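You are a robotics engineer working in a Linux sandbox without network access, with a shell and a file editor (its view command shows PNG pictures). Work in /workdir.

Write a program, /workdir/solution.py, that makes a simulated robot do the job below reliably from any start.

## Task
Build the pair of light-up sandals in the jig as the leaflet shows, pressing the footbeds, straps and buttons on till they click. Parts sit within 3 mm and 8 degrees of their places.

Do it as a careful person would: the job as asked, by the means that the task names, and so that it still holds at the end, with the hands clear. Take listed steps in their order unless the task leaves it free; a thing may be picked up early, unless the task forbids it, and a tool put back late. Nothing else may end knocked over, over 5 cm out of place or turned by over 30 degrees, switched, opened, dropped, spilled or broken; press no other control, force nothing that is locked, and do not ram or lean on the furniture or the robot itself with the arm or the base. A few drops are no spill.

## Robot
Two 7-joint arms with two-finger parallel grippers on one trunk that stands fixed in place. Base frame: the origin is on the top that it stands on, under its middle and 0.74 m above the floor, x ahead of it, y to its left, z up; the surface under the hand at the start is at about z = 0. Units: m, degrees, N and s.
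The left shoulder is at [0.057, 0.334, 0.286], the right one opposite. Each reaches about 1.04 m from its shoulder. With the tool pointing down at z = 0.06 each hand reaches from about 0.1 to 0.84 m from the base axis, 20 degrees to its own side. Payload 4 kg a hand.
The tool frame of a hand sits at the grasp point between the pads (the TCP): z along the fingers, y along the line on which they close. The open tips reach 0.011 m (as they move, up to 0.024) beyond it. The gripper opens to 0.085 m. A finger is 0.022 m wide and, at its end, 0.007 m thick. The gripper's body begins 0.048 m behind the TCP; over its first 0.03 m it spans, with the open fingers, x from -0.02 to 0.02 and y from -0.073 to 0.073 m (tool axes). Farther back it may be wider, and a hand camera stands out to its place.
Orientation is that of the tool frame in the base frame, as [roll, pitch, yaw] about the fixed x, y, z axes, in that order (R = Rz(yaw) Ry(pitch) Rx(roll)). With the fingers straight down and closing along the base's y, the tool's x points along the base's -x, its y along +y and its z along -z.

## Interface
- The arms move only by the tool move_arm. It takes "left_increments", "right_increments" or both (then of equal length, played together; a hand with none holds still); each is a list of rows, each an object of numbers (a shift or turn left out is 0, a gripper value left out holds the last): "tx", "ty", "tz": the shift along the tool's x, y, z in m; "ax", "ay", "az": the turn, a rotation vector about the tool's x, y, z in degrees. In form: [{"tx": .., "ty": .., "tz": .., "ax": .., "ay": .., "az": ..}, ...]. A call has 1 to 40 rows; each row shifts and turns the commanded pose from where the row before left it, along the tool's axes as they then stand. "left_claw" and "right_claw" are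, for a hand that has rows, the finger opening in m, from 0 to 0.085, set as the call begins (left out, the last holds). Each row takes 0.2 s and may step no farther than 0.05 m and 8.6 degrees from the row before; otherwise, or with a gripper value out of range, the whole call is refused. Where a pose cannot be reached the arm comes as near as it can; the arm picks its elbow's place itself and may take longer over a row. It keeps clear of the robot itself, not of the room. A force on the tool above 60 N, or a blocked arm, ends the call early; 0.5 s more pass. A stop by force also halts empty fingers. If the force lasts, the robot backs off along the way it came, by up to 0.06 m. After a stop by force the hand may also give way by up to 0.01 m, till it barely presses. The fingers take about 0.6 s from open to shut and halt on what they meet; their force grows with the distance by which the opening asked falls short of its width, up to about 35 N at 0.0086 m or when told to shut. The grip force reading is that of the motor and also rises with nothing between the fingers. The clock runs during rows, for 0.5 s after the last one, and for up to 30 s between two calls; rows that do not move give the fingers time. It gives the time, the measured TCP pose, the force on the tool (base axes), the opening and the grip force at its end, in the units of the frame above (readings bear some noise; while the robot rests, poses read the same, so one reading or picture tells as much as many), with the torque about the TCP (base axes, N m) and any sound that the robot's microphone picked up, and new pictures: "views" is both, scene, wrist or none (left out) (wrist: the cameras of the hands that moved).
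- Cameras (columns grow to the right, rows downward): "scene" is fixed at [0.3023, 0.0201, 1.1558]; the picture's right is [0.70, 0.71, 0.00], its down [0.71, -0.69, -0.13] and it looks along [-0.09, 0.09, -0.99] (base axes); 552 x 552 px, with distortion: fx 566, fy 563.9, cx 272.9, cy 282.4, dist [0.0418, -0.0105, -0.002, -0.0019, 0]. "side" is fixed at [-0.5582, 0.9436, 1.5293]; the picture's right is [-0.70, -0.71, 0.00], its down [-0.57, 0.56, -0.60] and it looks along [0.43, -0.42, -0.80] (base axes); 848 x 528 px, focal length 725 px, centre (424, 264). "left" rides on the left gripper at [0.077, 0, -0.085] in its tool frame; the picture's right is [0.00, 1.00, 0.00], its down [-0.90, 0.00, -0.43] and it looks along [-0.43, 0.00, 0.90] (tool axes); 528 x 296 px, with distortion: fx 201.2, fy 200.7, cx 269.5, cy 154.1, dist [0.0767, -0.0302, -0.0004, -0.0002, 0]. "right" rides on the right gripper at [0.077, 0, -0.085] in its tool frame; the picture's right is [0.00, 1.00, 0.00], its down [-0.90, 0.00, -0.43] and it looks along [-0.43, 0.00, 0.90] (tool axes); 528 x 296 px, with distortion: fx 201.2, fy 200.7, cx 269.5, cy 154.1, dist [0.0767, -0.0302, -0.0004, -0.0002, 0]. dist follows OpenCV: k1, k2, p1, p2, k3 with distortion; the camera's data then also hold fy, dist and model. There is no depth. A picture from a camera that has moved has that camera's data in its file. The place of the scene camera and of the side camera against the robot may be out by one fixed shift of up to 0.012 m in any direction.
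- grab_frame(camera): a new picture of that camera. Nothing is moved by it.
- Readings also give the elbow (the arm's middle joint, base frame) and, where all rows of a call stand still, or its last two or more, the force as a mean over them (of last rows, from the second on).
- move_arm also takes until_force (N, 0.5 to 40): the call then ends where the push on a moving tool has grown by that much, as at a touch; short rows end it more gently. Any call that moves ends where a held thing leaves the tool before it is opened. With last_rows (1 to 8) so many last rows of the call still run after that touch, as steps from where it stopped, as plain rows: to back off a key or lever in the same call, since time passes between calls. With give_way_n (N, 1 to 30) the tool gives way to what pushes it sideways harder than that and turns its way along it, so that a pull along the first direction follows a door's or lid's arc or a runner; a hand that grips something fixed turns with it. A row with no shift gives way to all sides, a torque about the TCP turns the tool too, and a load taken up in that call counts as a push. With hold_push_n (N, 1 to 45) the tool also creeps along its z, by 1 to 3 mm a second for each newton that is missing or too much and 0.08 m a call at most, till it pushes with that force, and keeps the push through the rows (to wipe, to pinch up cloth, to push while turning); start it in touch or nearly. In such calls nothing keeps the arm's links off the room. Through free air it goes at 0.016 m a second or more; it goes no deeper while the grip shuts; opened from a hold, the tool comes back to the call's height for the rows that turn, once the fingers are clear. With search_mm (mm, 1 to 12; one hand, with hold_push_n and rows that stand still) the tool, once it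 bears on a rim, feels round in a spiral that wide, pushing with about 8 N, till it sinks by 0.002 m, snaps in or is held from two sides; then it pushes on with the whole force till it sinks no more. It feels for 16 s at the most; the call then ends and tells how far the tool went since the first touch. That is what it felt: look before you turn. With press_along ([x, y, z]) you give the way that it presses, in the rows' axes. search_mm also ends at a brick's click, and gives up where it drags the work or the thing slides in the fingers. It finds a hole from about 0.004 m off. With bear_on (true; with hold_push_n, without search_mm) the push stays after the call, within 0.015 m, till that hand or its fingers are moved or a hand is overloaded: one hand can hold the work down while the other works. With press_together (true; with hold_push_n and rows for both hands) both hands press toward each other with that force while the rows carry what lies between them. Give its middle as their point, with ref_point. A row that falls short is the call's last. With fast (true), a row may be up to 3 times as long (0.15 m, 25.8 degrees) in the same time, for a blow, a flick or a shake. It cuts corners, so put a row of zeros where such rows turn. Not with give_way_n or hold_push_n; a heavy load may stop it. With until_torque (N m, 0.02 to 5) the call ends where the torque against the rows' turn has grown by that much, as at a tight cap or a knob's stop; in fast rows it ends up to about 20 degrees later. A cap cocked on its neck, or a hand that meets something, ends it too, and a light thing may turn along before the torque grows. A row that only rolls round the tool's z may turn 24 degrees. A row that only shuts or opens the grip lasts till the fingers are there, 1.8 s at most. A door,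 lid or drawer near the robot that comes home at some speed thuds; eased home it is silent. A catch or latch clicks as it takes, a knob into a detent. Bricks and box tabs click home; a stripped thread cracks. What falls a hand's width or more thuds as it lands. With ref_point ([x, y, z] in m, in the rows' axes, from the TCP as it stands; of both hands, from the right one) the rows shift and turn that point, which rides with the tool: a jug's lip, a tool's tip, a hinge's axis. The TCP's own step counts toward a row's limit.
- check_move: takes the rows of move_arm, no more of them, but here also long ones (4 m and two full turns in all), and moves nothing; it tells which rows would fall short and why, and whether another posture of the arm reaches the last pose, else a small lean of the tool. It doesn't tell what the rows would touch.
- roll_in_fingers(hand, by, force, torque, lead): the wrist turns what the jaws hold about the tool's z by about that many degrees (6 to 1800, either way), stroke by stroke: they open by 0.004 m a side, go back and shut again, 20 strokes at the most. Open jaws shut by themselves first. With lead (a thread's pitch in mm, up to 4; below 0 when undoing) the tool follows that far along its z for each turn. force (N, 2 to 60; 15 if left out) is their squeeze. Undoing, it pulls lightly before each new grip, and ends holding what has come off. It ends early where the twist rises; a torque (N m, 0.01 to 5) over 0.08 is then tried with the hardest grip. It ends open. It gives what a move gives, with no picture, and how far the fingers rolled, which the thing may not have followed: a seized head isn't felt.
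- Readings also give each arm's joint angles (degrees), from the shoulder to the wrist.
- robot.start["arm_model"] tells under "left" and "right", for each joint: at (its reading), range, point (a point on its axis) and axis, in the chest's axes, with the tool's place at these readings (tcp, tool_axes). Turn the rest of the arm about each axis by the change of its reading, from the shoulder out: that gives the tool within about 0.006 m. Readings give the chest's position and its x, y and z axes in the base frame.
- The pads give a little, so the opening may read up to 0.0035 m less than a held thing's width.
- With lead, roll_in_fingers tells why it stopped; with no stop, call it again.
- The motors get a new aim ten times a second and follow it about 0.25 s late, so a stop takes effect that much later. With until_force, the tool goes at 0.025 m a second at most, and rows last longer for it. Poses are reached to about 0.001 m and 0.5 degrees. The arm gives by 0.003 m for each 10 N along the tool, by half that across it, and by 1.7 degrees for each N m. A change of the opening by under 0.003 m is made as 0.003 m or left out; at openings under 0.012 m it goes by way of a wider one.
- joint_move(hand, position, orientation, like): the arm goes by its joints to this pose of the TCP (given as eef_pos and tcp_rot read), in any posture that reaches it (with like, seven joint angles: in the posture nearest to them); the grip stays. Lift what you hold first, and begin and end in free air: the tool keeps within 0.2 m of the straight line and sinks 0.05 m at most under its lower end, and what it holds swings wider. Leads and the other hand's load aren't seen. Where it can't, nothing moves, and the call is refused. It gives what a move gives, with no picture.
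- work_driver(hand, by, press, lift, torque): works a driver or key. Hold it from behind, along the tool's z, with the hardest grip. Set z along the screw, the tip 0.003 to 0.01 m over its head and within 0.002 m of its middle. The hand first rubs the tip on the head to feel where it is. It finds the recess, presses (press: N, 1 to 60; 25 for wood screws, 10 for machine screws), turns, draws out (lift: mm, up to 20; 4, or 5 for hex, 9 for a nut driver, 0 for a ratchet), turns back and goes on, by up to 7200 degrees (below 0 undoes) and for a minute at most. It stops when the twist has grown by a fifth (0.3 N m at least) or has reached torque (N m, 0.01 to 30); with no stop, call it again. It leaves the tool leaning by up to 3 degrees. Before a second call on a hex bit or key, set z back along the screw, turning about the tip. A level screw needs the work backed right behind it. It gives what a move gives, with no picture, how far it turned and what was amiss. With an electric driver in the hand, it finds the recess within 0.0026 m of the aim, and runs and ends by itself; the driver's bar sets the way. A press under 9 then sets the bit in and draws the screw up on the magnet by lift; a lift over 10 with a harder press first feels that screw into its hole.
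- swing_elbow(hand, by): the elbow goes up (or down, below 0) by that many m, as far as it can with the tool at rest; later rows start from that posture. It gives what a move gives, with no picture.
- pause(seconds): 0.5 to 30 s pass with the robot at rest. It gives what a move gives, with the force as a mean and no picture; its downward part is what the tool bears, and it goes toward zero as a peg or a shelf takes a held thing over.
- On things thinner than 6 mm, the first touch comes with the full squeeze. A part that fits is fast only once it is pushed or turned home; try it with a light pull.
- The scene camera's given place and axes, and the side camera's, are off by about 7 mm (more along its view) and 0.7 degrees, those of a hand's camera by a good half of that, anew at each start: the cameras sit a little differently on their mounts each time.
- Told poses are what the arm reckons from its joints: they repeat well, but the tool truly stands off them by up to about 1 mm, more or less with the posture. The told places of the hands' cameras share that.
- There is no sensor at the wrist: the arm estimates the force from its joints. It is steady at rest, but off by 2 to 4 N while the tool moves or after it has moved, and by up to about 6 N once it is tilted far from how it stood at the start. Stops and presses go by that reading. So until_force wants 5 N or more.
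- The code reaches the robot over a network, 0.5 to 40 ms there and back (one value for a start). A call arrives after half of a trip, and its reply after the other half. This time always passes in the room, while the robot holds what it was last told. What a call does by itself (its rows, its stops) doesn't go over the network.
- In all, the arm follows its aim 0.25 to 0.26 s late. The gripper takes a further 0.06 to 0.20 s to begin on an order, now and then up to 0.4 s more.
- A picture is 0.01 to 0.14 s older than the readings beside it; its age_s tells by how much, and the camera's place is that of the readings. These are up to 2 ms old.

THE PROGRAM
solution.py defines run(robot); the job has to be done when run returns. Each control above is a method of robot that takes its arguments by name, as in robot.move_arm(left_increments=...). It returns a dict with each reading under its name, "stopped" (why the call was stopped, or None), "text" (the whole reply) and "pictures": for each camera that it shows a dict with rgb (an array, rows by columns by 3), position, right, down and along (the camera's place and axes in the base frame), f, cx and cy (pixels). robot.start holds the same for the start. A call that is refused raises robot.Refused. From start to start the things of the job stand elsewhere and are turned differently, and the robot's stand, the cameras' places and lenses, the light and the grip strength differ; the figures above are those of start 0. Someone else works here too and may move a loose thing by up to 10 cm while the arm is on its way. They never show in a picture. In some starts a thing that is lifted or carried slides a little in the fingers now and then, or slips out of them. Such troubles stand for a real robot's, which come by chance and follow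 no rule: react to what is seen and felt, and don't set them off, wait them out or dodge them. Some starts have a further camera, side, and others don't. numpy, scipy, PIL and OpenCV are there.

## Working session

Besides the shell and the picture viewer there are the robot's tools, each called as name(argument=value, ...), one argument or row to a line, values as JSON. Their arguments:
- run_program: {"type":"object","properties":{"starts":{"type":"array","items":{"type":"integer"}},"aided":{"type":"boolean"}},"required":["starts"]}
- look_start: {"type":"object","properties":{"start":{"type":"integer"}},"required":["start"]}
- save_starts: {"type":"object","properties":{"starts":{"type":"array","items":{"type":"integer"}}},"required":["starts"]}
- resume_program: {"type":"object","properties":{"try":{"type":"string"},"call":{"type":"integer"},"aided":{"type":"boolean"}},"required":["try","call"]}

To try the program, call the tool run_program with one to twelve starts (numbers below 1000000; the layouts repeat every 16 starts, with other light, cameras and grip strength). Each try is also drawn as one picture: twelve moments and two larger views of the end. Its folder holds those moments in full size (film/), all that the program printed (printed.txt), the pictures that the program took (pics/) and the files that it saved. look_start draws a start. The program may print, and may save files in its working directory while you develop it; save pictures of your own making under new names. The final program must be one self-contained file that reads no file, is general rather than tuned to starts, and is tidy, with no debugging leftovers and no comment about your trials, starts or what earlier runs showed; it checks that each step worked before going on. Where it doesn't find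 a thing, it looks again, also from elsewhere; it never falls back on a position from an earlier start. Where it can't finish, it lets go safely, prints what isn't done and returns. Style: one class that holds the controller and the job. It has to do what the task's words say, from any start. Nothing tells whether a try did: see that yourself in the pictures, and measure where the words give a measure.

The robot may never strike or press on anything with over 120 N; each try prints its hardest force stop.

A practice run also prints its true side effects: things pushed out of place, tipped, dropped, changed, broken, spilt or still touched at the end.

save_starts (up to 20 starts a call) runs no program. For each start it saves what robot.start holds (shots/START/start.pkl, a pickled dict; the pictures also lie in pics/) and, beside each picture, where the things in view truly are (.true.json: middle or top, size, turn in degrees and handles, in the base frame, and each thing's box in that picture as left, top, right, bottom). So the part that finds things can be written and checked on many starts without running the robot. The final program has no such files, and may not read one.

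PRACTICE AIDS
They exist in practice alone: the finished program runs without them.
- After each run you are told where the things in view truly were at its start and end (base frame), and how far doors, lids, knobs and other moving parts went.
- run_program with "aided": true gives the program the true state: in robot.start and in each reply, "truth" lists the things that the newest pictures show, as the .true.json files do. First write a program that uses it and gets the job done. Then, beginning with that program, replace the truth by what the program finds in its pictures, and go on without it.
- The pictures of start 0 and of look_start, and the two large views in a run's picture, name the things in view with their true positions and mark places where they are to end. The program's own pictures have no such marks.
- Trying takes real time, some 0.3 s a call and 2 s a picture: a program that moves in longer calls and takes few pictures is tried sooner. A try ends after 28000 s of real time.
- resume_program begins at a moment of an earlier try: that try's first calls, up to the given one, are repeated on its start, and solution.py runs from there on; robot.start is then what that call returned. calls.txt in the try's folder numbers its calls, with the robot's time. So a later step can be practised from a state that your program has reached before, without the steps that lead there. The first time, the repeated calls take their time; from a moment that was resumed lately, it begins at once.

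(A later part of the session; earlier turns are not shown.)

View /workdir/runs/028_start114/film.png

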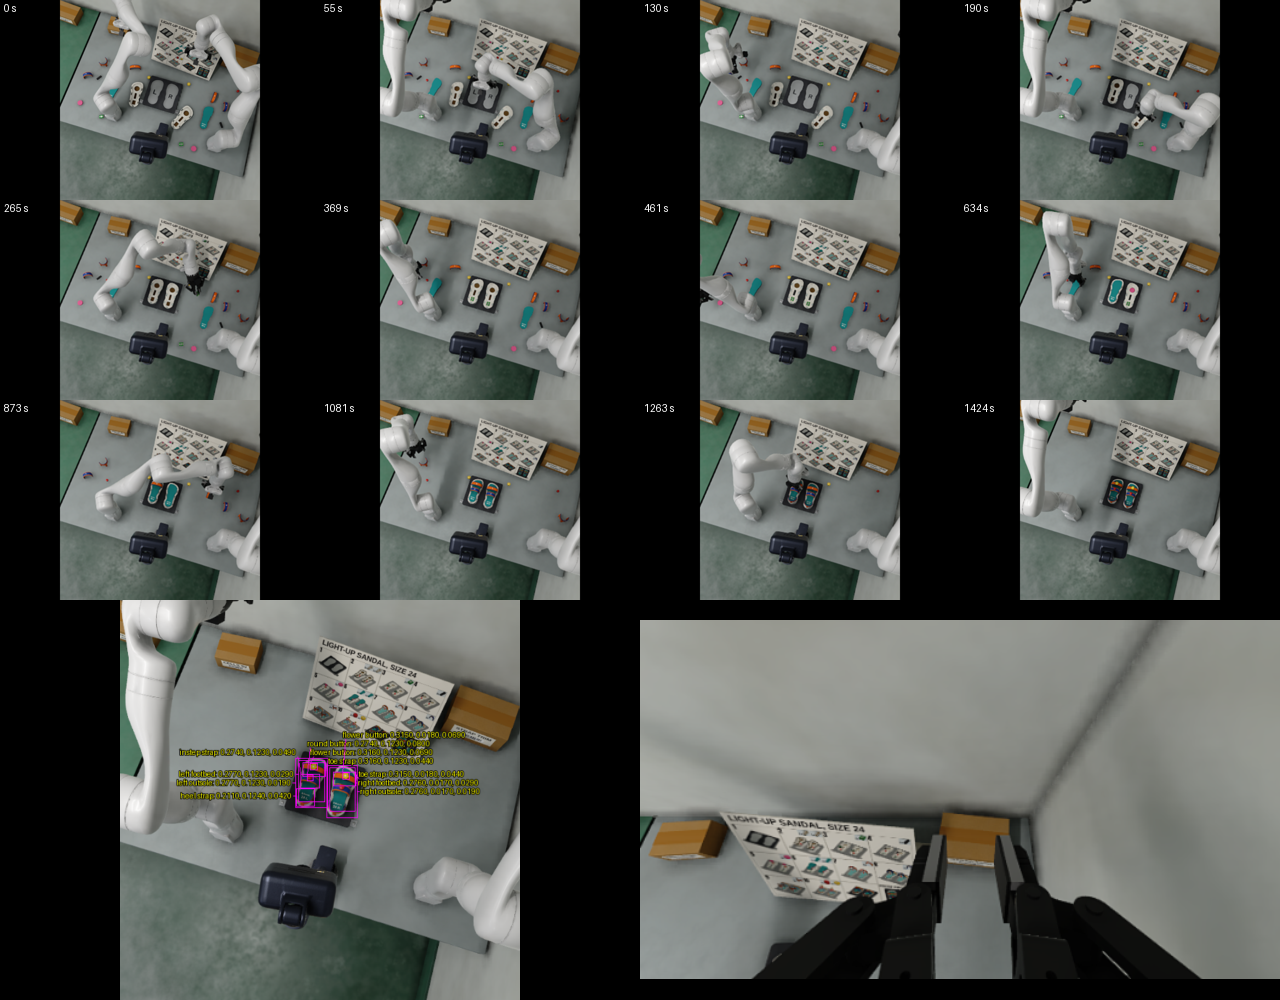

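```bash
cd /workdir && cp main.py main_028.py && ls runs/028_start114 runs/028_start114/film && cat src/1_head.py src/2_class.py
```

```text
runs/028_start114:
calls.txt
film
film.png
pics
printed.txt
solution.py

runs/028_start114/film:
00_0s.png
01_55s.png
02_130s.png
03_190s.png
04_265s.png
05_369s.png
06_461s.png
07_634s.png
08_873s.png
09_1081s.png
10_1263s.png
11_1424s.png
"""Builds the pair of light-up sandals in the jig, in the order of the leaflet.

Poses are 4x4 matrices in metres; the parts' models are written in millimetres. The jig's and the
parts' frames have x to the wearer's right, y toward the toes and z up from their underside.
"""
import itertools
import math

import cv2
import numpy as np
from scipy.interpolate import CubicSpline
from scipy.spatial import ConvexHull, cKDTree
from scipy.spatial.transform import Rotation

SIDES = ("left", "right")
X, Y, Z = np.eye(3)
STEPS = ("{} outsole", "light module", "arch shank", "ball cushion", "{} footbed", "toe strap", "instep strap",
         "heel strap", "round button", "flower button")
OPEN = 0.085
STIFFNESS = 2500.0  # N/m along the tool
PAD_STIFFNESS = 25000.0
TRAVEL_FLOOR = 0.105  # above everything on the bench and in the jig
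LIFT = 0.11
MARGIN = 0.003  # between each open finger and the part
LEAST_STROKE = 0.0032  # of the fingers
SQUEEZE = 0.011  # by which the opening asked for falls short of the part
LEANS = (-38, 56)  # how far the hand can lean with its finger tips at the bench
CAMERA = np.array([[0.0, -0.9028, -0.43, 0.0768], [1.0, 0.0, 0.0, 0.0], [0.0, -0.43, 0.9028, -0.0845], [0, 0, 0, 1]])

# Hue and half its range in degrees, least saturation.
PAINTS = {"red": (2, 9, 0.5), "orange": (17, 14, 0.55), "yellow": (46, 11, 0.5), "green": (124, 22, 0.35),
          "teal": (181, 16, 0.45), "blue": (232, 26, 0.3), "pink": (339, 14, 0.3), "brown": (31, 9, 0.4)}
LABELS = ["none", "dark", "light", "hidden", *PAINTS]
HIDDEN = LABELS.index("hidden")
TINTS = np.float32([0 * Z, Z, 0 * Z, 0 * Z] + [(math.cos(math.radians(hue)), math.sin(math.radians(hue)), 0)
                                               for hue, _, _ in PAINTS.values()])
# The range of hues and the least saturation by which parts are first noticed, and the score that they must reach.
FAMILIES = {"brown": (23, 40, 0.33, 0.55), "warm": (205, 27, 0.18, 0.38), "yellow": (38, 70, 0.35, 0.4),
            "green": (95, 155, 0.2, 0.3), "teal": (165, 200, 0.35, 0.5), "dark": (0, 0, 0, 0.62)}

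SOLE = np.array([
    (3.0, -87.7), (15.2, -83.9), (25.2, -75.1), (30.5, -63.1), (31.3, -50.3), (31.0, -38.1), (30.6, -26.1),
    (31.8, -12.6), (32.3, 0.2), (33.9, 12.1), (38.3, 25.8), (38.9, 39.0), (39.0, 51.2), (35.9, 63.3), (28.2, 73.7),
    (18.0, 81.0), (6.3, 85.6), (-6.0, 87.6), (-18.5, 87.4), (-29.9, 81.8), (-36.7, 70.2), (-39.1, 56.7), (-39.2, 44.2),
    (-39.0, 30.7), (-36.9, 20.0), (-32.9, 7.3), (-32.4, -8.0), (-29.8, -20.1), (-27.7, -30.7), (-30.8, -41.9),
    (-31.4, -54.1), (-29.7, -66.9), (-21.7, -79.1), (-9.8, -86.3), (3.0, -87.7)])
NEST_X = {"left": -53.36, "right": 53.36}
NEST_FLOOR, JIG_TOP, JIG_HALF = 10.6, 15.0, (110.0, 105.0)
SOLE_TOP, BED_FLOOR = 17.9, 14.0
LEAFLET_TILT = 60


# ---------------------------------------------------------------- geometry

def turn(axis, degrees):
    return Rotation.from_rotvec(np.multiply.outer(np.radians(degrees), axis)).as_matrix()


def frame(place=(0, 0, 0), rot=None, yaw=0.0):
    pose = np.eye(4)
    pose[:3, :3], pose[:3, 3] = turn(Z, yaw) if rot is None else rot, place
    return pose


def nudge(delta):
    return frame(delta[:3], Rotation.from_rotvec(delta[3:]).as_matrix())


def twist(pose):
    return np.r_[pose[:3, 3], Rotation.from_matrix(pose[:3, :3]).as_rotvec()]


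def inv(pose):
    return np.linalg.inv(pose)


def raised(pose, by):
    return frame(by * Z) @ pose


def backed(tool, height):
    """The tool's pose at this height on its way in or out: along its own axis near the work, upright beyond that."""
    back = min(height / -tool[2, 2], 0.06)
    return raised(tool @ frame(-back * Z), height + back * tool[2, 2])


def carry(pose, points):
    return points @ pose[:3, :3].T + pose[:3, 3]


def twins(kind, pose):
    """All the poses in which a part of this kind lies as it does in the given one."""
    return [pose @ frame(yaw=yaw) for yaw in range(0, 360, kind["period"])]


def heading(pose):
    return math.degrees(math.atan2(pose[1, 0], pose[0, 0]))


def down(yaw, lean=0.0):
    """Tool pointing down with its camera looking along yaw; leaning forward lifts the camera."""
    return turn(Z, yaw) @ np.diag([-1.0, 1.0, -1.0]) @ turn(Y, lean)


def wrap(degrees, period=360.0):
    return (degrees + period / 2) % period - period / 2


def length(v):
    return np.sqrt(np.einsum("...i,...i", v, v))


def unit(v):
    return v / np.maximum(length(v), 1e-12)[..., None]


def segment_distance(points, a, b):
    t = np.clip(((points - a) * np.subtract(b, a)).sum(-1) / (np.subtract(b, a) ** 2).sum(-1), 0, 1)
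    return length(points - a - t[..., None] * np.subtract(b, a))


def best_of(results):
    return max(results, key=lambda result: result[0])


def middle_of(image):
    moments = cv2.moments(image)
    return np.array([moments["m10"], moments["m01"]]) / moments["m00"]


def tip_reach(opening):
    """How far the finger tips stand beyond the TCP at this opening."""
    return np.sqrt(0.0575 ** 2 - (opening / 2 - 0.0055) ** 2) - 0.0333


def tip_height(tool, width):
    """Height of the lowest point of the round finger tips as they straddle something of this width."""
    corners = itertools.product((-0.0063, 0.0063), np.multiply((-1, 1), width / 2 + MARGIN + 0.008), [tip_reach(width)])
    return carry(tool, np.array(list(corners)) - 0.0047 * Z)[:, 2].min() - 0.0047


def middle(kind, pose):
    return carry(pose, kind["middle"])


def is_small(kind):
    return np.ptp(kind["model"]["dots"]) < 0.045


def on_bench(pose):
    return pose[2, 2] > 0.9999 and abs(pose[2, 3]) < 0.001


def landing(kind, grip, width, share=1.0):
    """The best way to put down a part in this grip, within a share of the leans: its cost, pose and fall.

    A small part rights itself from a fair tilt, whereas a fall may topple it."""
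    wanted, roll = math.degrees(math.atan2(grip[0, 2], -grip[2, 2])), math.degrees(math.asin(grip[1, 2].clip(-0.57, 0.57)))
    options, spares = [], (0, 14, 28) if is_small(kind) else (0,)
    for spare in spares:
        lean = np.clip(wanted - np.clip(wanted, -spare, spare), *np.multiply(LEANS, share))
        rest = frame(rot=down(0) @ turn(X, -roll) @ turn(Y, lean)) @ grip
        rest = frame([*-middle(kind, rest)[:2], -carry(rest, kind["corners"])[:, 2].min()]) @ rest
        tilt, fall = abs(wanted - lean), max(-tip_height(rest @ inv(grip), width), 0)
        options.append((tilt / 12 - min(tilt, spares[-1]) / 18 + fall / 0.003, rest, fall))
    return min(options, key=lambda option: option[0])


def overturned(kind, pose):
    return pose @ frame(kind["middle"], turn(Y, 180)) @ frame(-kind["middle"])


def depth_in(kind, points):
    """How deep these points, given in the part's frame, lie within its convex hull."""
    return -(points @ kind["facets"][:, :3].T + kind["facets"][:, 3]).max(1)


def toppled(kind, pose):
    """The nearest pose to this one in which the part would rest on level ground."""
    normals, centre = kind["facets"][:, :3], middle(kind, pose)
    feet = kind["middle"] - normals * (kind["facets"] @ [*kind["middle"], 1])[:, None]
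    normals = normals[depth_in(kind, feet) > -1e-5] @ pose[:3, :3].T
    rot = Rotation.align_vectors([-Z], [normals[normals[:, 2].argmin()]])[0].as_matrix()
    return frame(centre, rot) @ frame(-centre) @ pose


# ---------------------------------------------------------------- models

def circle(radius, count=24):
    angle = np.arange(count) * 2 * np.pi / count
    return np.c_[np.cos(angle), np.sin(angle)] * np.reshape(radius, (-1, 1))


def oblong(width, depth, corner=0.0):
    """Counter-clockwise outline of a rectangle with round corners."""
    angle = np.radians(np.add.outer([0, 90, 180, 270], [0, 30, 60, 90] if corner else [45]).ravel())
    signs = np.repeat([[1, 1], [-1, 1], [-1, -1], [1, -1]], len(angle) // 4, axis=0)
    return signs * (np.array([width, depth]) / 2 - corner) + corner * np.c_[np.cos(angle), np.sin(angle)]


def grown(outline, by):
    sides = unit(np.roll(outline, -1, 0) - outline)
    along = unit(sides + np.roll(sides, 1, 0))
    return outline + by * np.c_[along[:, 1], -along[:, 0]] / (along * sides).sum(1, keepdims=True)


def level(outline, z):
    return np.c_[outline, np.full(len(outline), z)]


def skin(rings, labels):
    """Faces between successive counter-clockwise rings; labels is broadcast over (ring, corner)."""
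    rings = np.array(rings)
    turned = np.roll(rings, -1, axis=1)
    quads = np.stack([rings[:-1], turned[:-1], turned[1:], rings[1:]], 2)
    codes = np.vectorize(LABELS.index)(np.broadcast_to(labels, quads.shape[:2]))
    return quads.reshape(-1, 4, 3), codes.ravel()


def prism(outline, low, high, label, bevel=0.0, spine=None):
    """Upright prism; its ends are fanned out from the spine, by default from the middle."""
    spine = np.tile(outline.mean(0), (len(outline), 1)) if spine is None else spine
    rings = [level(spine, low), level(outline, low), level(outline, high - bevel)]
    rings += [level(grown(outline, -bevel), high)] if bevel else []
    return skin(rings + [level(spine, high)], label)


def shape(solids, rims=()):
    """A model: solids with labelled faces, and rims that have the darker side on their left."""
    quads, labels = (np.concatenate(column) for column in zip(*solids))
    keys = [tuple(corner) for corner in np.round(quads.reshape(-1, 3) * 1000).astype(int)]
    ends = [keys[i - i % 4 + (i + 1) % 4] for i in range(len(keys))]
    owner = {pair: i // 4 for i, pair in enumerate(zip(keys, ends))}
    twins = np.array([owner.get(pair, i // 4) for i, pair in enumerate(zip(ends, keys))]).reshape(-1, 4)
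    lines = np.concatenate([np.stack([rim, np.roll(rim, -1, 0)], 1) for rim in rims] + [np.zeros((0, 2, 3))])
    edges = np.concatenate([np.stack([quads, np.roll(quads, -1, 1)], 2).reshape(-1, 2, 3), lines])
    dots = (edges[:, :1] + np.linspace(0, 1, 12)[:, None] * np.diff(edges, axis=1)).reshape(-1, 3)
    dots = dots[np.unique(np.round(dots / 2.5), axis=0, return_index=True)[1]]
    return dict(quads=quads / 1000, labels=labels, twins=twins, rims=lines / 1000, dots=dots / 1000)


def squashed(model, grip, share):
    """The model as it looks in this grip when the fingers have squeezed it to a share of its width."""
    squeeze = inv(grip) @ np.diag([1, share, 1, 1]) @ grip
    return dict(model, **{key: carry(squeeze, model[key]) for key in ("quads", "rims", "dots")})


def sole_outline(side, by=0.0):
    points = CubicSpline(np.arange(len(SOLE)), SOLE, bc_type="periodic")(np.arange(0, len(SOLE) - 1, 0.5))
    points = grown(points, by)
    return points if side == "right" else points[::-1] * [-1, 1]


def sole_spine(outline):
    return np.c_[np.zeros(len(outline)), outline[:, 1].clip(-55, 50)]


def jig_shape():
    solids = []
    for side, x in NEST_X.items():
        rim = sole_outline(side, 0.64)
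        rings = [level(grown(rim, 8), JIG_TOP), level(rim, JIG_TOP), level(rim, NEST_FLOOR),
                 level(sole_spine(rim), NEST_FLOOR)]
        solids.append(skin(np.array(rings) + [x, 0, 0], [["dark"], ["dark"], ["light"]]))
    plate = np.stack(np.meshgrid(np.linspace(-1, 1, 60), np.linspace(-1, 1, 60)), -1).reshape(-1, 2)
    plate = level(plate[abs(plate).max(1) > 0.9] * JIG_HALF, JIG_TOP)
    lugs = [level(oblong(16, 24, 6) + [x, -85], 10) for x in (-118, 118)]
    return dict(shape(solids), dots=np.vstack([plate, *lugs]) / 1000,
                plate=shape([prism(oblong(*np.multiply(JIG_HALF, 2), 6), 0, JIG_TOP, "dark")]))


def pockets():
    """Outlines of the light's, the shank's and the cushion's pocket."""
    return [oblong(21.4, 28.4, 3) + [0, -56.6], oblong(13.3, 39.4, 3) + [0, -11.1], circle(17.77, 32) + [0, 41.5]]


def outsole_shape(side, filled=0):
    """The outsole's rims, without those of the pockets that are filled."""
    slots = [oblong(13.6, 4.6) + [0, -83.2]]
    for x, y, span in ((34.14, 39.4, 17.6), (27.1, -3.0, 17.6), (26.7, -53.6, 13.6)):
        slots += [oblong(4.6, span) + [sign * x, y] for sign in (-1, 1)]
    rims = [level(pocket, BED_FLOOR) for pocket in pockets()[filled:]] + [level(slot, SOLE_TOP) for slot in slots]
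    outline = sole_outline(side)
    return shape([prism(outline, 0, BED_FLOOR - 0.5, "hidden", spine=sole_spine(outline))],
                 rims + [level(outline[::-1], SOLE_TOP)])


def outsole_colours(side):
    """What shows of the outsole's brown layer: its underside and the floors of its pockets."""
    outline = sole_outline(side)
    return shape([skin([level(sole_spine(outline), 0), level(outline, 0)], "brown"),
                  *(prism(grown(pocket, -2), 9, 10, "brown") for pocket in pockets())])


def footbed_shape(side):
    outline = sole_outline(side, -9.45)
    return shape([prism(outline, 0, 9.65, "teal", 0.8, sole_spine(outline))])


def bow(half_span, foot, knee, crown, power):
    """Points and outward normals of an arch on two straight legs, from its right foot to its left."""
    angle = np.linspace(0, np.pi, 19)
    x, rise = np.sign(np.cos(angle)) * abs(np.cos(angle)) ** power, abs(np.sin(angle)) ** power
    points = np.vstack([[half_span, foot], np.c_[half_span * x, knee + (crown - knee) * rise], [-half_span, foot]])
    along = unit(np.gradient(points, axis=0))
    along[:2], along[-2:] = (0, 1), (0, -1)
    return points, np.c_[along[:, 1], -along[:, 0]]


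def band(path, outward, wide, widths, bead, body, trim):
    """A strap along a path, with a piping of radius `bead` on both edges."""
    angle = np.radians([-40, 0, 45, 90, 135, 180, 220])
    rings = []
    for point, out, width in zip(path, outward, widths):
        half = np.c_[bead * np.cos(angle), width / 2 - bead + bead * np.sin(angle)]
        half[[0, -1], 0] = 1.62, -1.62
        section = np.vstack([half, -half])
        rings.append(point + section[:, :1] * out + section[:, 1:] * wide)
    return skin([np.tile(path[0], (14, 1)), *rings, np.tile(path[-1], (14, 1))], ([trim] * 6 + [body]) * 2)


def arch_shape(half_span, crown, boss, stud, body, trim):
    points, outward = bow(half_span, 10.2, 17.2, crown, 0.85)
    widths = 19.2 + 4.7 * (points[:, 1] - 10.2) / (crown - 10.2)
    return shape([band(np.insert(points, 1, 0, 1), np.insert(outward, 1, 0, 1), Y, widths, 1.9, body, trim),
                  prism(circle(7.5, 16), crown, boss, body), prism(circle(3.05, 16), boss, stud, "light", 1.0),
                  *(prism(oblong(3.2, 15.9) + [x, 0], 0, 10.2, body) for x in (-half_span, half_span))])


def heel_shape():
    points, outward = bow(26.72, -18.8, -10.1, 17.0, 1.0)
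    legs = [oblong(3.2, 12.1) + [x, 12.75] for x in (-26.72, 26.72)] + [oblong(12.1, 3.2) + [0, -17]]
    return shape([band(level(-points, 37.6), level(outward, 0), Z, np.full(len(points), 20.2), 1.1, "orange", "blue"),
                  *(prism(leg, 0, 29.5, "orange") for leg in legs)])


def light_shape():
    marks = [circle(6.5), oblong(9, 3.4) + [0, 10.1], oblong(9, 3.4) - [0, 10.1]]
    return shape([prism(oblong(20, 27, 3.1), 0, 8.55, "green", 0.7), prism(circle(6.5), 8.55, 8.7, "light")],
                 [level(mark[::-1], 8.7) for mark in marks])


def flower_shape():
    angle = np.radians(wrap(np.arange(48) * 7.5, 60))
    petals = circle(6.35 * np.cos(angle) + np.sqrt(4.66 ** 2 - (6.35 * np.sin(angle)) ** 2), 48)
    return shape([prism(petals, 5.3, 9.5, "yellow"), prism(circle(7.5), 0, 5.3, "yellow"),
                  prism(circle(3.5), 9.5, 10, "light")])


def leaflet_print():
    """How dark the leaflet's print is, against its mean, in squares of 5 mm from its lower left corner."""
    sheet = np.zeros((60, 84), np.float32)
    for row, column in itertools.product(range(3), range(4)):
        ink = 1.6 if (row, column) in ((2, 0), (0, 2), (0, 3)) else 1
        cv2.ellipse(sheet, (11 + 21 * column, round(7.6 + 17.6 * row)), (8, 5), 0, 0, 360, ink, -1)
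    sheet[2:15, 67:81], sheet[54:58, 2:62] = 1.6, 0.6
    return sheet - sheet.mean()


def finger_shape(opening):
    """The two pads in the tool's frame, with the links behind them."""
    half, tip = 500 * opening + 0.35, 1000 * tip_reach(opening) - 0.9
    solids = []
    for sign in (-1, 1):
        inner, outer = sorted([sign * half, sign * (half + 7.7)])
        quads, labels = prism(oblong(21.9, 37, 4.7) + [0, tip - 18.5], inner, outer, "dark")
        solids += [(quads[..., [0, 2, 1]] * [1, -1, 1], labels),
                   prism(oblong(28, 40) + [0, sign * (half + 20)], -70, tip - 33, "hidden"),
                   prism(oblong(18, 14) + [0, sign * (half + 12)], -40, tip - 14, "hidden")]
    return shape(solids)


def part_kinds():
    """What the program knows of each kind of part, by name.

    seat: its (y, z) on the outsole. entry, inside: how far above its seat it first meets the sandal, and is surely
    past the rim. period: the turn after which it looks the same. grip: where the finger tips are while they fit it.
    handles: the middles of the faces by which it can be fetched. force: how hard it is pushed home in the grip; inlays
    get no push. top: (y, z) and opening of the finger tips to press on it or, for an inlay, on it and its rim."""
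    def kind(model, family, seat, heights, period, grips, force, top, **more):
        grips = [(np.array(grip[:3]) / 1000, grip[3] / 1000, grip[4]) for grip in grips]
        paints = [LABELS[label] for label in set(model["labels"]) if LABELS[label] in PAINTS]
        hull = ConvexHull(model["quads"].reshape(-1, 3))
        return dict(model=model, colours=model, family=family, paints=paints, period=period, facets=hull.equations,
                    corners=hull.points[hull.vertices], middle=(hull.min_bound + hull.max_bound) / 2,
                    seat=np.array([0, *seat]) / 1000, entry=heights[0] / 1000, inside=heights[1] / 1000, grip=grips[0],
                    handles=grips[1:], force=force, clicks=force > 10, top=np.array(top) / 1000) | more

    def slab(outline, height, paint, bevel):
        return shape([prism(outline, 0, height, paint, bevel)])

    def arch(half_span, crown, boss, stud, body, trim, y):
        grips = [(0, 0, crown - 10.8, 23.8, 0), (0, 0, crown - 2.8, 23.8, 0), (0, 0, 18, 2 * half_span + 3.2, 90),
                 *((x, 0, 9, 3.6, 90) for x in (-half_span, half_span))]
        model = arch_shape(half_span, crown, boss, stud, body, trim)
        return kind(model, "warm", (y, 7.9), (10, 3), 180, grips, 26, (0, stud, 0))

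    heel_wall = [(*(turn(Z, angle) @ [0, -26, 37] + 10 * Y), 5.5, angle) for angle in range(-60, 61, 30)]
    kinds = {
        "light module": kind(light_shape(), "green", (-56.6, 5), (9, 6), 180,
                             [(0, 4, 4, 20, 90), *((0, y, 4.3, 20, 90) for y in (0, -9, 9)),
                              *((x, 0, 4.3, 27, 0) for x in (0, -6, 6))], 0, (0, 9, 15)),
        "arch shank": kind(slab(oblong(12, 38, 2.7), 8.6, "dark", 1.4), "dark", (-11.1, 5), (9, 6), 180,
                           [(0, 0, 4, 12, 90), (0, 0, 4.3, 38, 0), *((0, y, 4.3, 12, 90) for y in (0, -12, 12))],
                           0, (0, 9, 0), reversible=True),
        "ball cushion": kind(slab(circle(17, 32), 8.6, "pink", 1.3), "warm", (41.5, 5), (9, 6), 30,
                             [(0, 0, 4, 34, 90), (0, 0, 4.3, 34, 90)], 0, (0, 9, 26), reversible=True),
        "toe strap": arch(34.15, 41.9, 44.3, 48.6, "orange", "blue", 39.4),
        "instep strap": arch(27.15, 52.8, 55.4, 59.5, "blue", "orange", -3),
        "heel strap": kind(heel_shape(), "warm", (-66.3, 7.9), (10, 3), 360,
                           [(0, 10, 28, 56.7, 90), (0, 11, 33, 56.7, 90), *heel_wall], 26, (4, 47.7, 45)),
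        "round button": kind(slab(circle(7.8), 10.4, "red", 0.6), "warm", (-3, 63.3), (4.1, 1.1), 30,
                             [(0, 0, 3, 15.6, 90), (0, 0, 5.2, 15.6, 90)], 26, (0, 10.4, 0), stud="instep strap"),
        "flower button": kind(flower_shape(), "yellow", (39.4, 52.2), (4.3, 1.3), 60,
                              [(0, 0, 3, 20.3, 0), (0, 0, 7.4, 20.3, 0), (0, 0, 7.4, 22, 90)],
                              26, (0, 10, 0), stud="toe strap")}
    for side in SIDES:
        kinds[side + " outsole"] = kind(
            outsole_shape(side), "brown", (0, 0), (JIG_TOP - NEST_FLOOR, 1.4), 360,
            [(0, -3, 8, 65.5, 90), (0, -3, 11, 65.5, 90), *((x, -11, 16, 25.5, 90) for x in (-19.5, 19.5))],
            4, (-3, SOLE_TOP, 52), paints=["brown"], colours=outsole_colours(side))
        kinds[side + " footbed"] = kind(
            footbed_shape(side), "teal", (0, BED_FLOOR), (SOLE_TOP - BED_FLOOR, 0.9), 360,
            [(0, -5, 4.8, 47, 90), (0, -5, 4.8, 47, 90), (0, 40, 4.8, 59, 90), (0, -50, 4.8, 44, 90)],
            26, (-5, 9.65, 0))
    return {name: dict(kind, name=name) for name, kind in kinds.items()}


class Cobbler:
    def __init__(self, robot):
        self.robot = robot
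        self.troubles = (RuntimeError, ArithmeticError, ValueError, robot.Refused)
        self.reading = robot.start
        self.random = np.random.default_rng(0)
        self.held = None
        self.straddle = OPEN
        self.clicked = False
        self.active = None
        self.arms = {hand: self.read_arm(hand) for hand in SIDES}
        self.aim = {hand: self.tool(hand) for hand in SIDES}
        self.resting = {hand: self.balls(hand, self.joints(hand)[None], OPEN) for hand in SIDES}
        self.mount = {hand: inv(self.aim[hand]) @ self.told_camera(robot.start["pictures"][hand]) for hand in SIDES}
        self.kinds = part_kinds()
        self.jig_model = jig_shape()
        self.jig = None
        self.leaflet = None
        self.loose = []
        self.sandals = {side: {} for side in SIDES}
        self.cells = np.array([(x, y, 0) for x in np.arange(-0.6, 0.61, 0.03) for y in np.arange(-0.33, 0.31, 0.03)])
        self.unseen = np.where((abs(self.cells[:, 0]) < 0.58) & (abs(self.cells[:, 1]) < 0.26), 1.0, 0.1)
        self.interest = np.ones(len(self.cells))
        self.last_place = None
        self.fallen = False
        self.doubted = 0 * Z  # the way up in which a part has turned out not to lie
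        self.shunned = []
        self.hindrance = None
```

```bash
cd /workdir && cat src/3_motion.py
```

```text
    # ------------------------------------------------------------ kinematics

    def read_arm(self, hand):
        model = self.robot.start["arm_model"][hand]
        chest = np.array(self.robot.start["chest position"])
        arm = dict(at=np.radians(model["at"]), range=np.radians(model["range"]), point=model["point"] + chest,
                   axis=unit(np.array(model["axis"])), tool=frame(model["tcp"] + chest, self.tool(hand)[:3, :3]))
        arm["range"][2] = -1.4, 1.4  # beyond this the shoulder passes its singular posture
        joints, axes, tool = (v[0] for v in self.chain(arm, np.zeros((1, 7))))
        return dict(arm, upright=tool[:3, :3], sign=np.sign([axes[i, 2 - i % 2] for i in range(7)]),
                    shoulder=np.array([*joints[0, :2], joints[1, 2]]),
                    links=np.diff([*joints[[1, 3, 5], 2], tool[2, 3]]))

    @staticmethod
    def chain(arm, q):
        """Places and axes of the joints, and the tool's pose, for many postures."""
        moved, points, axes = np.tile(np.eye(4), (len(q), 1, 1)), [], []
        for i, (point, axis) in enumerate(zip(arm["point"], arm["axis"])):
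            points.append(moved[:, :3, :3] @ point + moved[:, :3, 3])
            axes.append(moved[:, :3, :3] @ axis)
            moved[:, :3, :3] = moved[:, :3, :3] @ turn(axis, np.degrees(q[:, i] - arm["at"][i]))
            moved[:, :3, 3] = points[-1] - moved[:, :3, :3] @ point
        return np.stack(points, 1), np.stack(axes, 1), moved @ arm["tool"]

    def postures(self, hand, tools, swivel, branch):
        """Joint angles for many tool poses, each with its elbow swivel and shoulder branch, and which exist."""
        def zyz(m, sign):
            return (np.arctan2(sign * m[:, 1, 2], sign * m[:, 0, 2]), sign * np.arccos(np.clip(m[:, 2, 2], -1, 1)),
                    np.arctan2(sign * m[:, 2, 1], -sign * m[:, 2, 0]))

        arm = self.arms[hand]
        upper, fore, wrist = arm["links"]
        span = tools[:, :3, 3] - wrist * tools[:, :3, 2] - arm["shoulder"]
        for _ in range(3):
            out, far = unit(span), np.clip(length(span), 0.15, upper + fore - 0.004)[:, None]
            ahead = (upper ** 2 - fore ** 2 + far ** 2) / (2 * far)
            above = unit(Z - out[:, 2:] * out)
            side = np.cos(swivel)[:, None] * above + np.sin(swivel)[:, None] * np.cross(out, above)
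            first = (ahead * out + np.sqrt(upper ** 2 - ahead ** 2) * side) / upper
            second = (far * out - upper * first) / fore
            hinge = unit(np.cross(first, second))
            frames = [np.stack([np.cross(hinge, link), hinge, link], 2) for link in (first, second)]
            hand_turn = frames[1].transpose(0, 2, 1) @ tools[:, :3, :3] @ arm["upright"].T
            q = arm["sign"] * np.stack([*zyz(frames[0], branch), np.arccos(np.clip((first * second).sum(1), -1, 1)),
                                        *zyz(hand_turn, 1)], 1)
            miss = (tools - self.chain(arm, q)[2])[:, :3, 3]
            span = span + miss
        return q, length(miss) < 0.003

    @staticmethod
    def nimbleness(q):
        """Roughly how many radians these postures are from one in which the arm loses a direction of motion."""
        shoulder, wrist = np.sin(q[..., 1]), np.sin(q[..., 5])
        return np.minimum.reduce([np.hypot(shoulder, 0.4 * np.cos(q[..., 2])), np.hypot(shoulder, wrist),
                                  np.hypot(wrist, 0.4 * np.cos(q[..., 4])), 0.7 * abs(q[..., 3])])

    # ------------------------------------------------------------ clearance

    def balls(self, hand, q, opening):
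        """The arm as balls: 6 on the upper arm, 5 on the forearm, then the hand with its camera and load."""
        joints, _, tools = self.chain(self.arms[hand], q)
        share = np.linspace(0, 1, 6)[:, None]
        upper = joints[:, 1:2] * (1 - share) + joints[:, 3:4] * share
        fore = joints[:, 3:4] * (1 - share[1:]) + joints[:, 5:6] * share[1:]
        body = [(0, side * y, z, r) for side in (-1, 1) for y, z, r in ((0.012, -0.045, 0.017), (0.002, -0.011, 0.011))]
        body += [(0, 0, -0.25, 0.042), (0, 0, -0.2, 0.044), (0, 0, -0.15, 0.044), (0, 0, -0.1, 0.04),
                 (0.082, 0, -0.096, 0.022), (0.055, 0, -0.115, 0.02), (-0.04, 0, -0.125, 0.028)]
        for side in (-1, 1):
            body += [(0.05, side * 0.022, -0.165, 0.028), (0, side * 0.05, -0.062, 0.024)]
        if self.held and self.held["hand"] == hand:
            dots = self.held["kind"]["model"]["dots"]
            body += [(*dot, 0.002) for dot in carry(self.held["grip"], dots[::len(dots) // 16 + 1])]
        body, opening = np.array(body), np.reshape(opening, (-1, 1, 1))
        centres = np.tile(body[:, :3], (len(q), 1, 1))
        centres[:, :4] += np.sign(body[:4, :3]) * Y * opening / 2 + Z * tip_reach(opening)
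        centres = centres @ tools[:, :3, :3].transpose(0, 2, 1) + tools[:, None, :3, 3]
        radii = np.r_[0.06, 0.05, 0.047, 0.047, 0.05, 0.062, 0.046, 0.044, 0.04, 0.04, 0.052, body[:, 3]]
        return np.concatenate([upper, fore, centres], 1), radii

    def room_gap(self, points, columns=SIDES):
        """Distance from the walls, the leaflet, the boxes behind it, the camera pole and the arms' columns."""
        across, ahead, z = np.moveaxis(carry(inv(self.jig), points), -1, 0)
        along, behind, _ = np.moveaxis(carry(inv(self.leaflet), points), -1, 0)
        before = carry(frame(rot=turn(X, -LEAFLET_TILT)), np.stack([along, behind, z], -1))[..., 2]
        leaflet = np.maximum.reduce([before - 0.008, abs(along) - 0.222, z - 0.275])
        gaps = [0.615 - across, 0.48 - ahead, leaflet, np.maximum(0.31 - ahead, z - 0.13),
                segment_distance(points, -0.05 * Z, 0.04 * Z) - 0.05,
                segment_distance(points, (-0.06, 0, 0.09), (0.05, 0, 0.09)) - 0.033,
                segment_distance(points, (0.016, 0, 0.1), (-0.2, 0, 0.9)) - 0.022]
        shoulders = [self.arms[hand]["shoulder"] for hand in columns]
        return np.minimum.reduce(gaps + [segment_distance(points, top * [1, 1, 0], top) - 0.048 for top in shoulders])

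    def clearance(self, hand, q, opening, floor):
        """Least distance of each posture from the room, a level floor, itself and the other arm at rest."""
        centres, radii = self.balls(hand, q, opening)
        other = self.other(hand)
        gaps = np.c_[self.room_gap(centres[:, :9], [other]), self.room_gap(centres[:, 9:])]
        others, other_radii = self.resting[other]
        gaps = np.minimum.reduce([gaps, centres[..., 2] - floor,
                                  (length(centres[:, :, None] - others[0]) - other_radii).min(2) - 0.005])
        own = length(centres[:, 10:, None] - centres[:, None, :3]) - radii[:3]
        gaps[:, 10:] = np.minimum(gaps[:, 10:], own.min(2))
        return (gaps - radii)[:, 1:].min(1)

    def rank(self, hand, paths, opening, floor=-0.05):
        """For each path of tool poses: its cost, infinite if the arm can't follow it, and the posture to begin in."""
        paths, opening = np.array(paths), np.broadcast_to(opening, len(paths))
        swivels = np.radians([0, -12, 12, -26, 26, -42, 42, -60, 60])
        index, swivel, branch = (v.ravel() for v in np.meshgrid(np.arange(len(paths)), swivels, [1, -1]))
        cost, first, limits = 1.5 * swivel ** 2, None, self.arms[hand]["range"]
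        costs, starts = np.full(len(paths), np.inf), np.zeros((len(paths), 7))
        for step in range(paths.shape[1]):
            q, keep = self.postures(hand, paths[index, step], swivel, branch)
            first = q if first is None else first
            slack = np.degrees(np.minimum(q - limits[:, 0], limits[:, 1] - q))
            keep &= (slack.min(1) > 2) & (slack[:, ::2].min(1) > 8) & (abs(q - first).max(1) < 1.2)
            keep &= self.nimbleness(q) > 0.14
            gap = np.zeros(len(q))
            if keep.any():
                gap[keep] = self.clearance(hand, q[keep], opening[index[keep]], floor)
            keep &= gap > 0.006
            if not keep.any():
                return costs, starts
            cost = cost + 0.5 * (6 * np.exp(-gap.clip(0) / 0.01) + np.exp(-slack.min(1).clip(0) / 5)
                                 + 3 * np.exp(-self.nimbleness(q) / 0.12))
            index, swivel, branch, first, cost = (v[keep] for v in (index, swivel, branch, first, cost))
        cost = cost + 0.05 * abs(first - self.joints(hand)).sum(1)
        order = np.argsort(-cost)
        costs[index[order]], starts[index[order]] = cost[order], first[order]
        return costs, starts

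    def route(self, hand, goal, direct):
        """Postures that lead to the goal by straight joint moves through free air, or None."""
        arm, start, opening = self.arms[hand], self.joints(hand), self.opening(hand)
        ends = self.clearance(hand, np.array([start, goal]), opening, TRAVEL_FLOOR - 0.02)

        def free(a, b):
            q = np.linspace(a, b, int(abs(b - a).max() / 0.05) + 3)
            places, need = self.chain(arm, q)[2][:, :3, 3], np.full(len(q), 0.02)
            if (segment_distance(places, places[0], places[-1] + 1e-6).max() > 0.16
                    or places[:, 2].min() < places[[0, -1], 2].min() - 0.035
                    or self.nimbleness(q).min() < min(0.22, self.nimbleness(q[[0, -1]]).min() - 0.01)):
                return False
            for end, gap in zip((start, goal), ends):
                need = np.minimum(need, gap - 0.004 + 0.02 * abs(q - end)[:, :6].max(1))
            return (self.clearance(hand, q, opening, TRAVEL_FLOOR - 0.02) >= need).all()

        if direct and free(start, goal):
            return [goal]
        spread = np.array([0.5, 0.35, 0.4, 0.35, 0.3, 0.3, 0.6])
        heads, tails = [], []
        for attempt in range(800):
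            via = start + self.random.uniform() * (goal - start)
            via = np.clip(via + self.random.normal(0, spread) * min(0.15 + attempt / 100, 1.5),
                          arm["range"][:, 0] + 0.1, arm["range"][:, 1] - 0.1)
            if (self.nimbleness(via) < 0.25 or self.chain(arm, via[None])[2][0, 2, 2] > -0.5
                    or self.clearance(hand, via[None], opening, TRAVEL_FLOOR)[0] < 0.02):
                continue
            head, tail = free(start, via), free(via, goal)
            if head and tail:
                return [via, goal]
            if attempt > 40 and (head or tail):
                for far in (tails if head else heads)[-6:]:
                    if free(via, far):
                        return [via, far, goal] if head else [far, via, goal]
                (heads if head else tails).append(via)
        return None

    # ------------------------------------------------------------ moving

    @staticmethod
    def other(hand):
        return SIDES[1 - SIDES.index(hand)]

    def tool(self, hand):
        rot = Rotation.from_euler("xyz", self.reading[hand + "_tcp_rot"], degrees=True).as_matrix()
        return frame(self.reading[hand + "_eef_pos"], rot)

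    def joints(self, hand):
        return np.radians(self.reading[hand + "_joint angles"])

    def opening(self, hand):
        return min(max(self.reading[hand + "_gripper_width"], 0.0), OPEN)

    def note(self, *words):
        print(f"[{self.reading['time']:.0f} s]", *words)

    def arrive(self, hand, pose):
        """Take in the end of a move to this pose; gives the reason if it was stopped, raises if the load is gone."""
        self.aim[hand] = self.tool(hand) if self.reading["stopped"] else pose
        self.clicked |= any(sound in str(self.reading.get("heard")) for sound in ("snap", "click"))
        if self.held and not self.clicked:
            self.feel_load()
            if "left the tool" in str(self.reading["stopped"]):
                raise RuntimeError("it has slid in the fingers")
        return self.reading["stopped"]

    def travel(self, hand, tool, posture):
        """Go through free air to a tool pose in the given posture; tells whether the arm got there."""
        if self.active not in (None, hand):
            self.park(self.active)
        self.active = hand
        for attempt in range(2):
            way = self.route(hand, posture, direct=attempt == 0)
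            if way is None:
                break
            try:
                for q, pose in zip(way, [*self.chain(self.arms[hand], np.array(way))[2][:-1], tool]):
                    self.reading = self.robot.joint_move(
                        hand=hand, position=pose[:3, 3].tolist(), like=np.degrees(q).tolist(),
                        orientation=Rotation.from_matrix(pose[:3, :3]).as_euler("xyz", degrees=True).tolist())
                    if self.arrive(hand, pose):
                        raise RuntimeError("the arm was stopped on its way: " + self.reading["stopped"])
                return True
            except self.robot.Refused:
                continue
        return False

    def reach(self, hands, paths, extra=0.0, floor=-0.05, openings=None):
        """Travel to the start of the cheapest path that one of the hands can follow; gives hand and path or None."""
        options = []
        for hand, more in zip(hands, np.broadcast_to(extra, (len(hands), len(paths)))):
            costs, starts = self.rank(hand, paths, self.opening(hand) if openings is None else openings, floor)
            costs = costs + more + 0.4 * (hand != self.active)
            options += [(costs[i], hand, i, starts[i]) for i in np.flatnonzero(np.isfinite(costs))]
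        for _, hand, index, posture in sorted(options, key=lambda option: option[0])[:12]:
            if openings is not None and self.clearance(hand, posture[None], self.opening(hand), floor)[0] < 0.01:
                self.move(hand, claw=min(openings[index], self.opening(hand)), rest=3)
            if self.travel(hand, paths[index][0], posture):
                return hand, index
        return None

    def park(self, hand):
        """Hold the hand high in front of its own column, out of the other arm's way."""
        base = self.arms[hand]["shoulder"] * [1, 1, 0]
        spots = [[frame(base + turn(Z, bearing) @ [ahead, 0, height], down(bearing + 180, lean))]
                 for ahead, height, lean in ((0.385, 0.66, 50), (0.27, 0.45, 0)) for bearing in (0, -20, 20)]
        self.reach([hand], spots, extra=2 * np.arange(len(spots)))
        self.resting[hand] = self.balls(hand, self.joints(hand)[None], OPEN)
        self.active = None

    def play(self, hand, poses, claw=None, **how):
        """Take the commanded pose through these poses, one row each; gives the reason if the call was stopped."""
        rows = []
        for last, pose in zip([self.aim[hand], *poses], poses):
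            step = twist(inv(last) @ pose)
            rows.append(dict(zip(("tx", "ty", "tz", "ax", "ay", "az"), [*step[:3], *np.degrees(step[3:])])))
        how[hand + "_increments"] = [{key: float(value) for key, value in row.items()} for row in rows]
        if claw is not None:
            how[hand + "_claw"] = float(np.clip(claw, 0, OPEN))
        self.reading = self.robot.move_arm(**how)
        return self.arrive(hand, poses[-1])

    def move(self, hand, goal=None, step=0.02, rest=0, **how):
        """Take the commanded pose to the goal along a straight line, then stand still for `rest` rows."""
        start = self.aim[hand]
        way = np.zeros(6) if goal is None else twist(inv(start) @ goal)
        count = min(math.ceil(max(length(way[:3]) / step, length(way[3:]) / 0.1, 1)), 40 - rest)
        poses = [start @ nudge(way * (k + 1) / count) for k in range(count)]
        return self.play(hand, poses + poses[-1:] * rest, **how)

    def lag(self, hand):
        """How far the tool is held up above its commanded pose."""
        return (self.tool(hand) - self.aim[hand])[2, 3]

    def sink(self, hand, goal):
        """Go down to the goal in small steps, steering by the readings; tells whether nothing held the tool up."""
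        height = (self.aim[hand] - goal)[2, 3]
        count = max(round(height / 0.0016), 1)
        for _ in range(count):
            miss = twist(inv(self.tool(hand)) @ goal) * [1, 1, 0, 0, 0, 1]
            self.move(hand, raised(self.aim[hand] @ nudge(0.6 * miss.clip(-0.005, 0.005)), -height / count))
            if self.lag(hand) > 0.0019:
                return False
        return True
```

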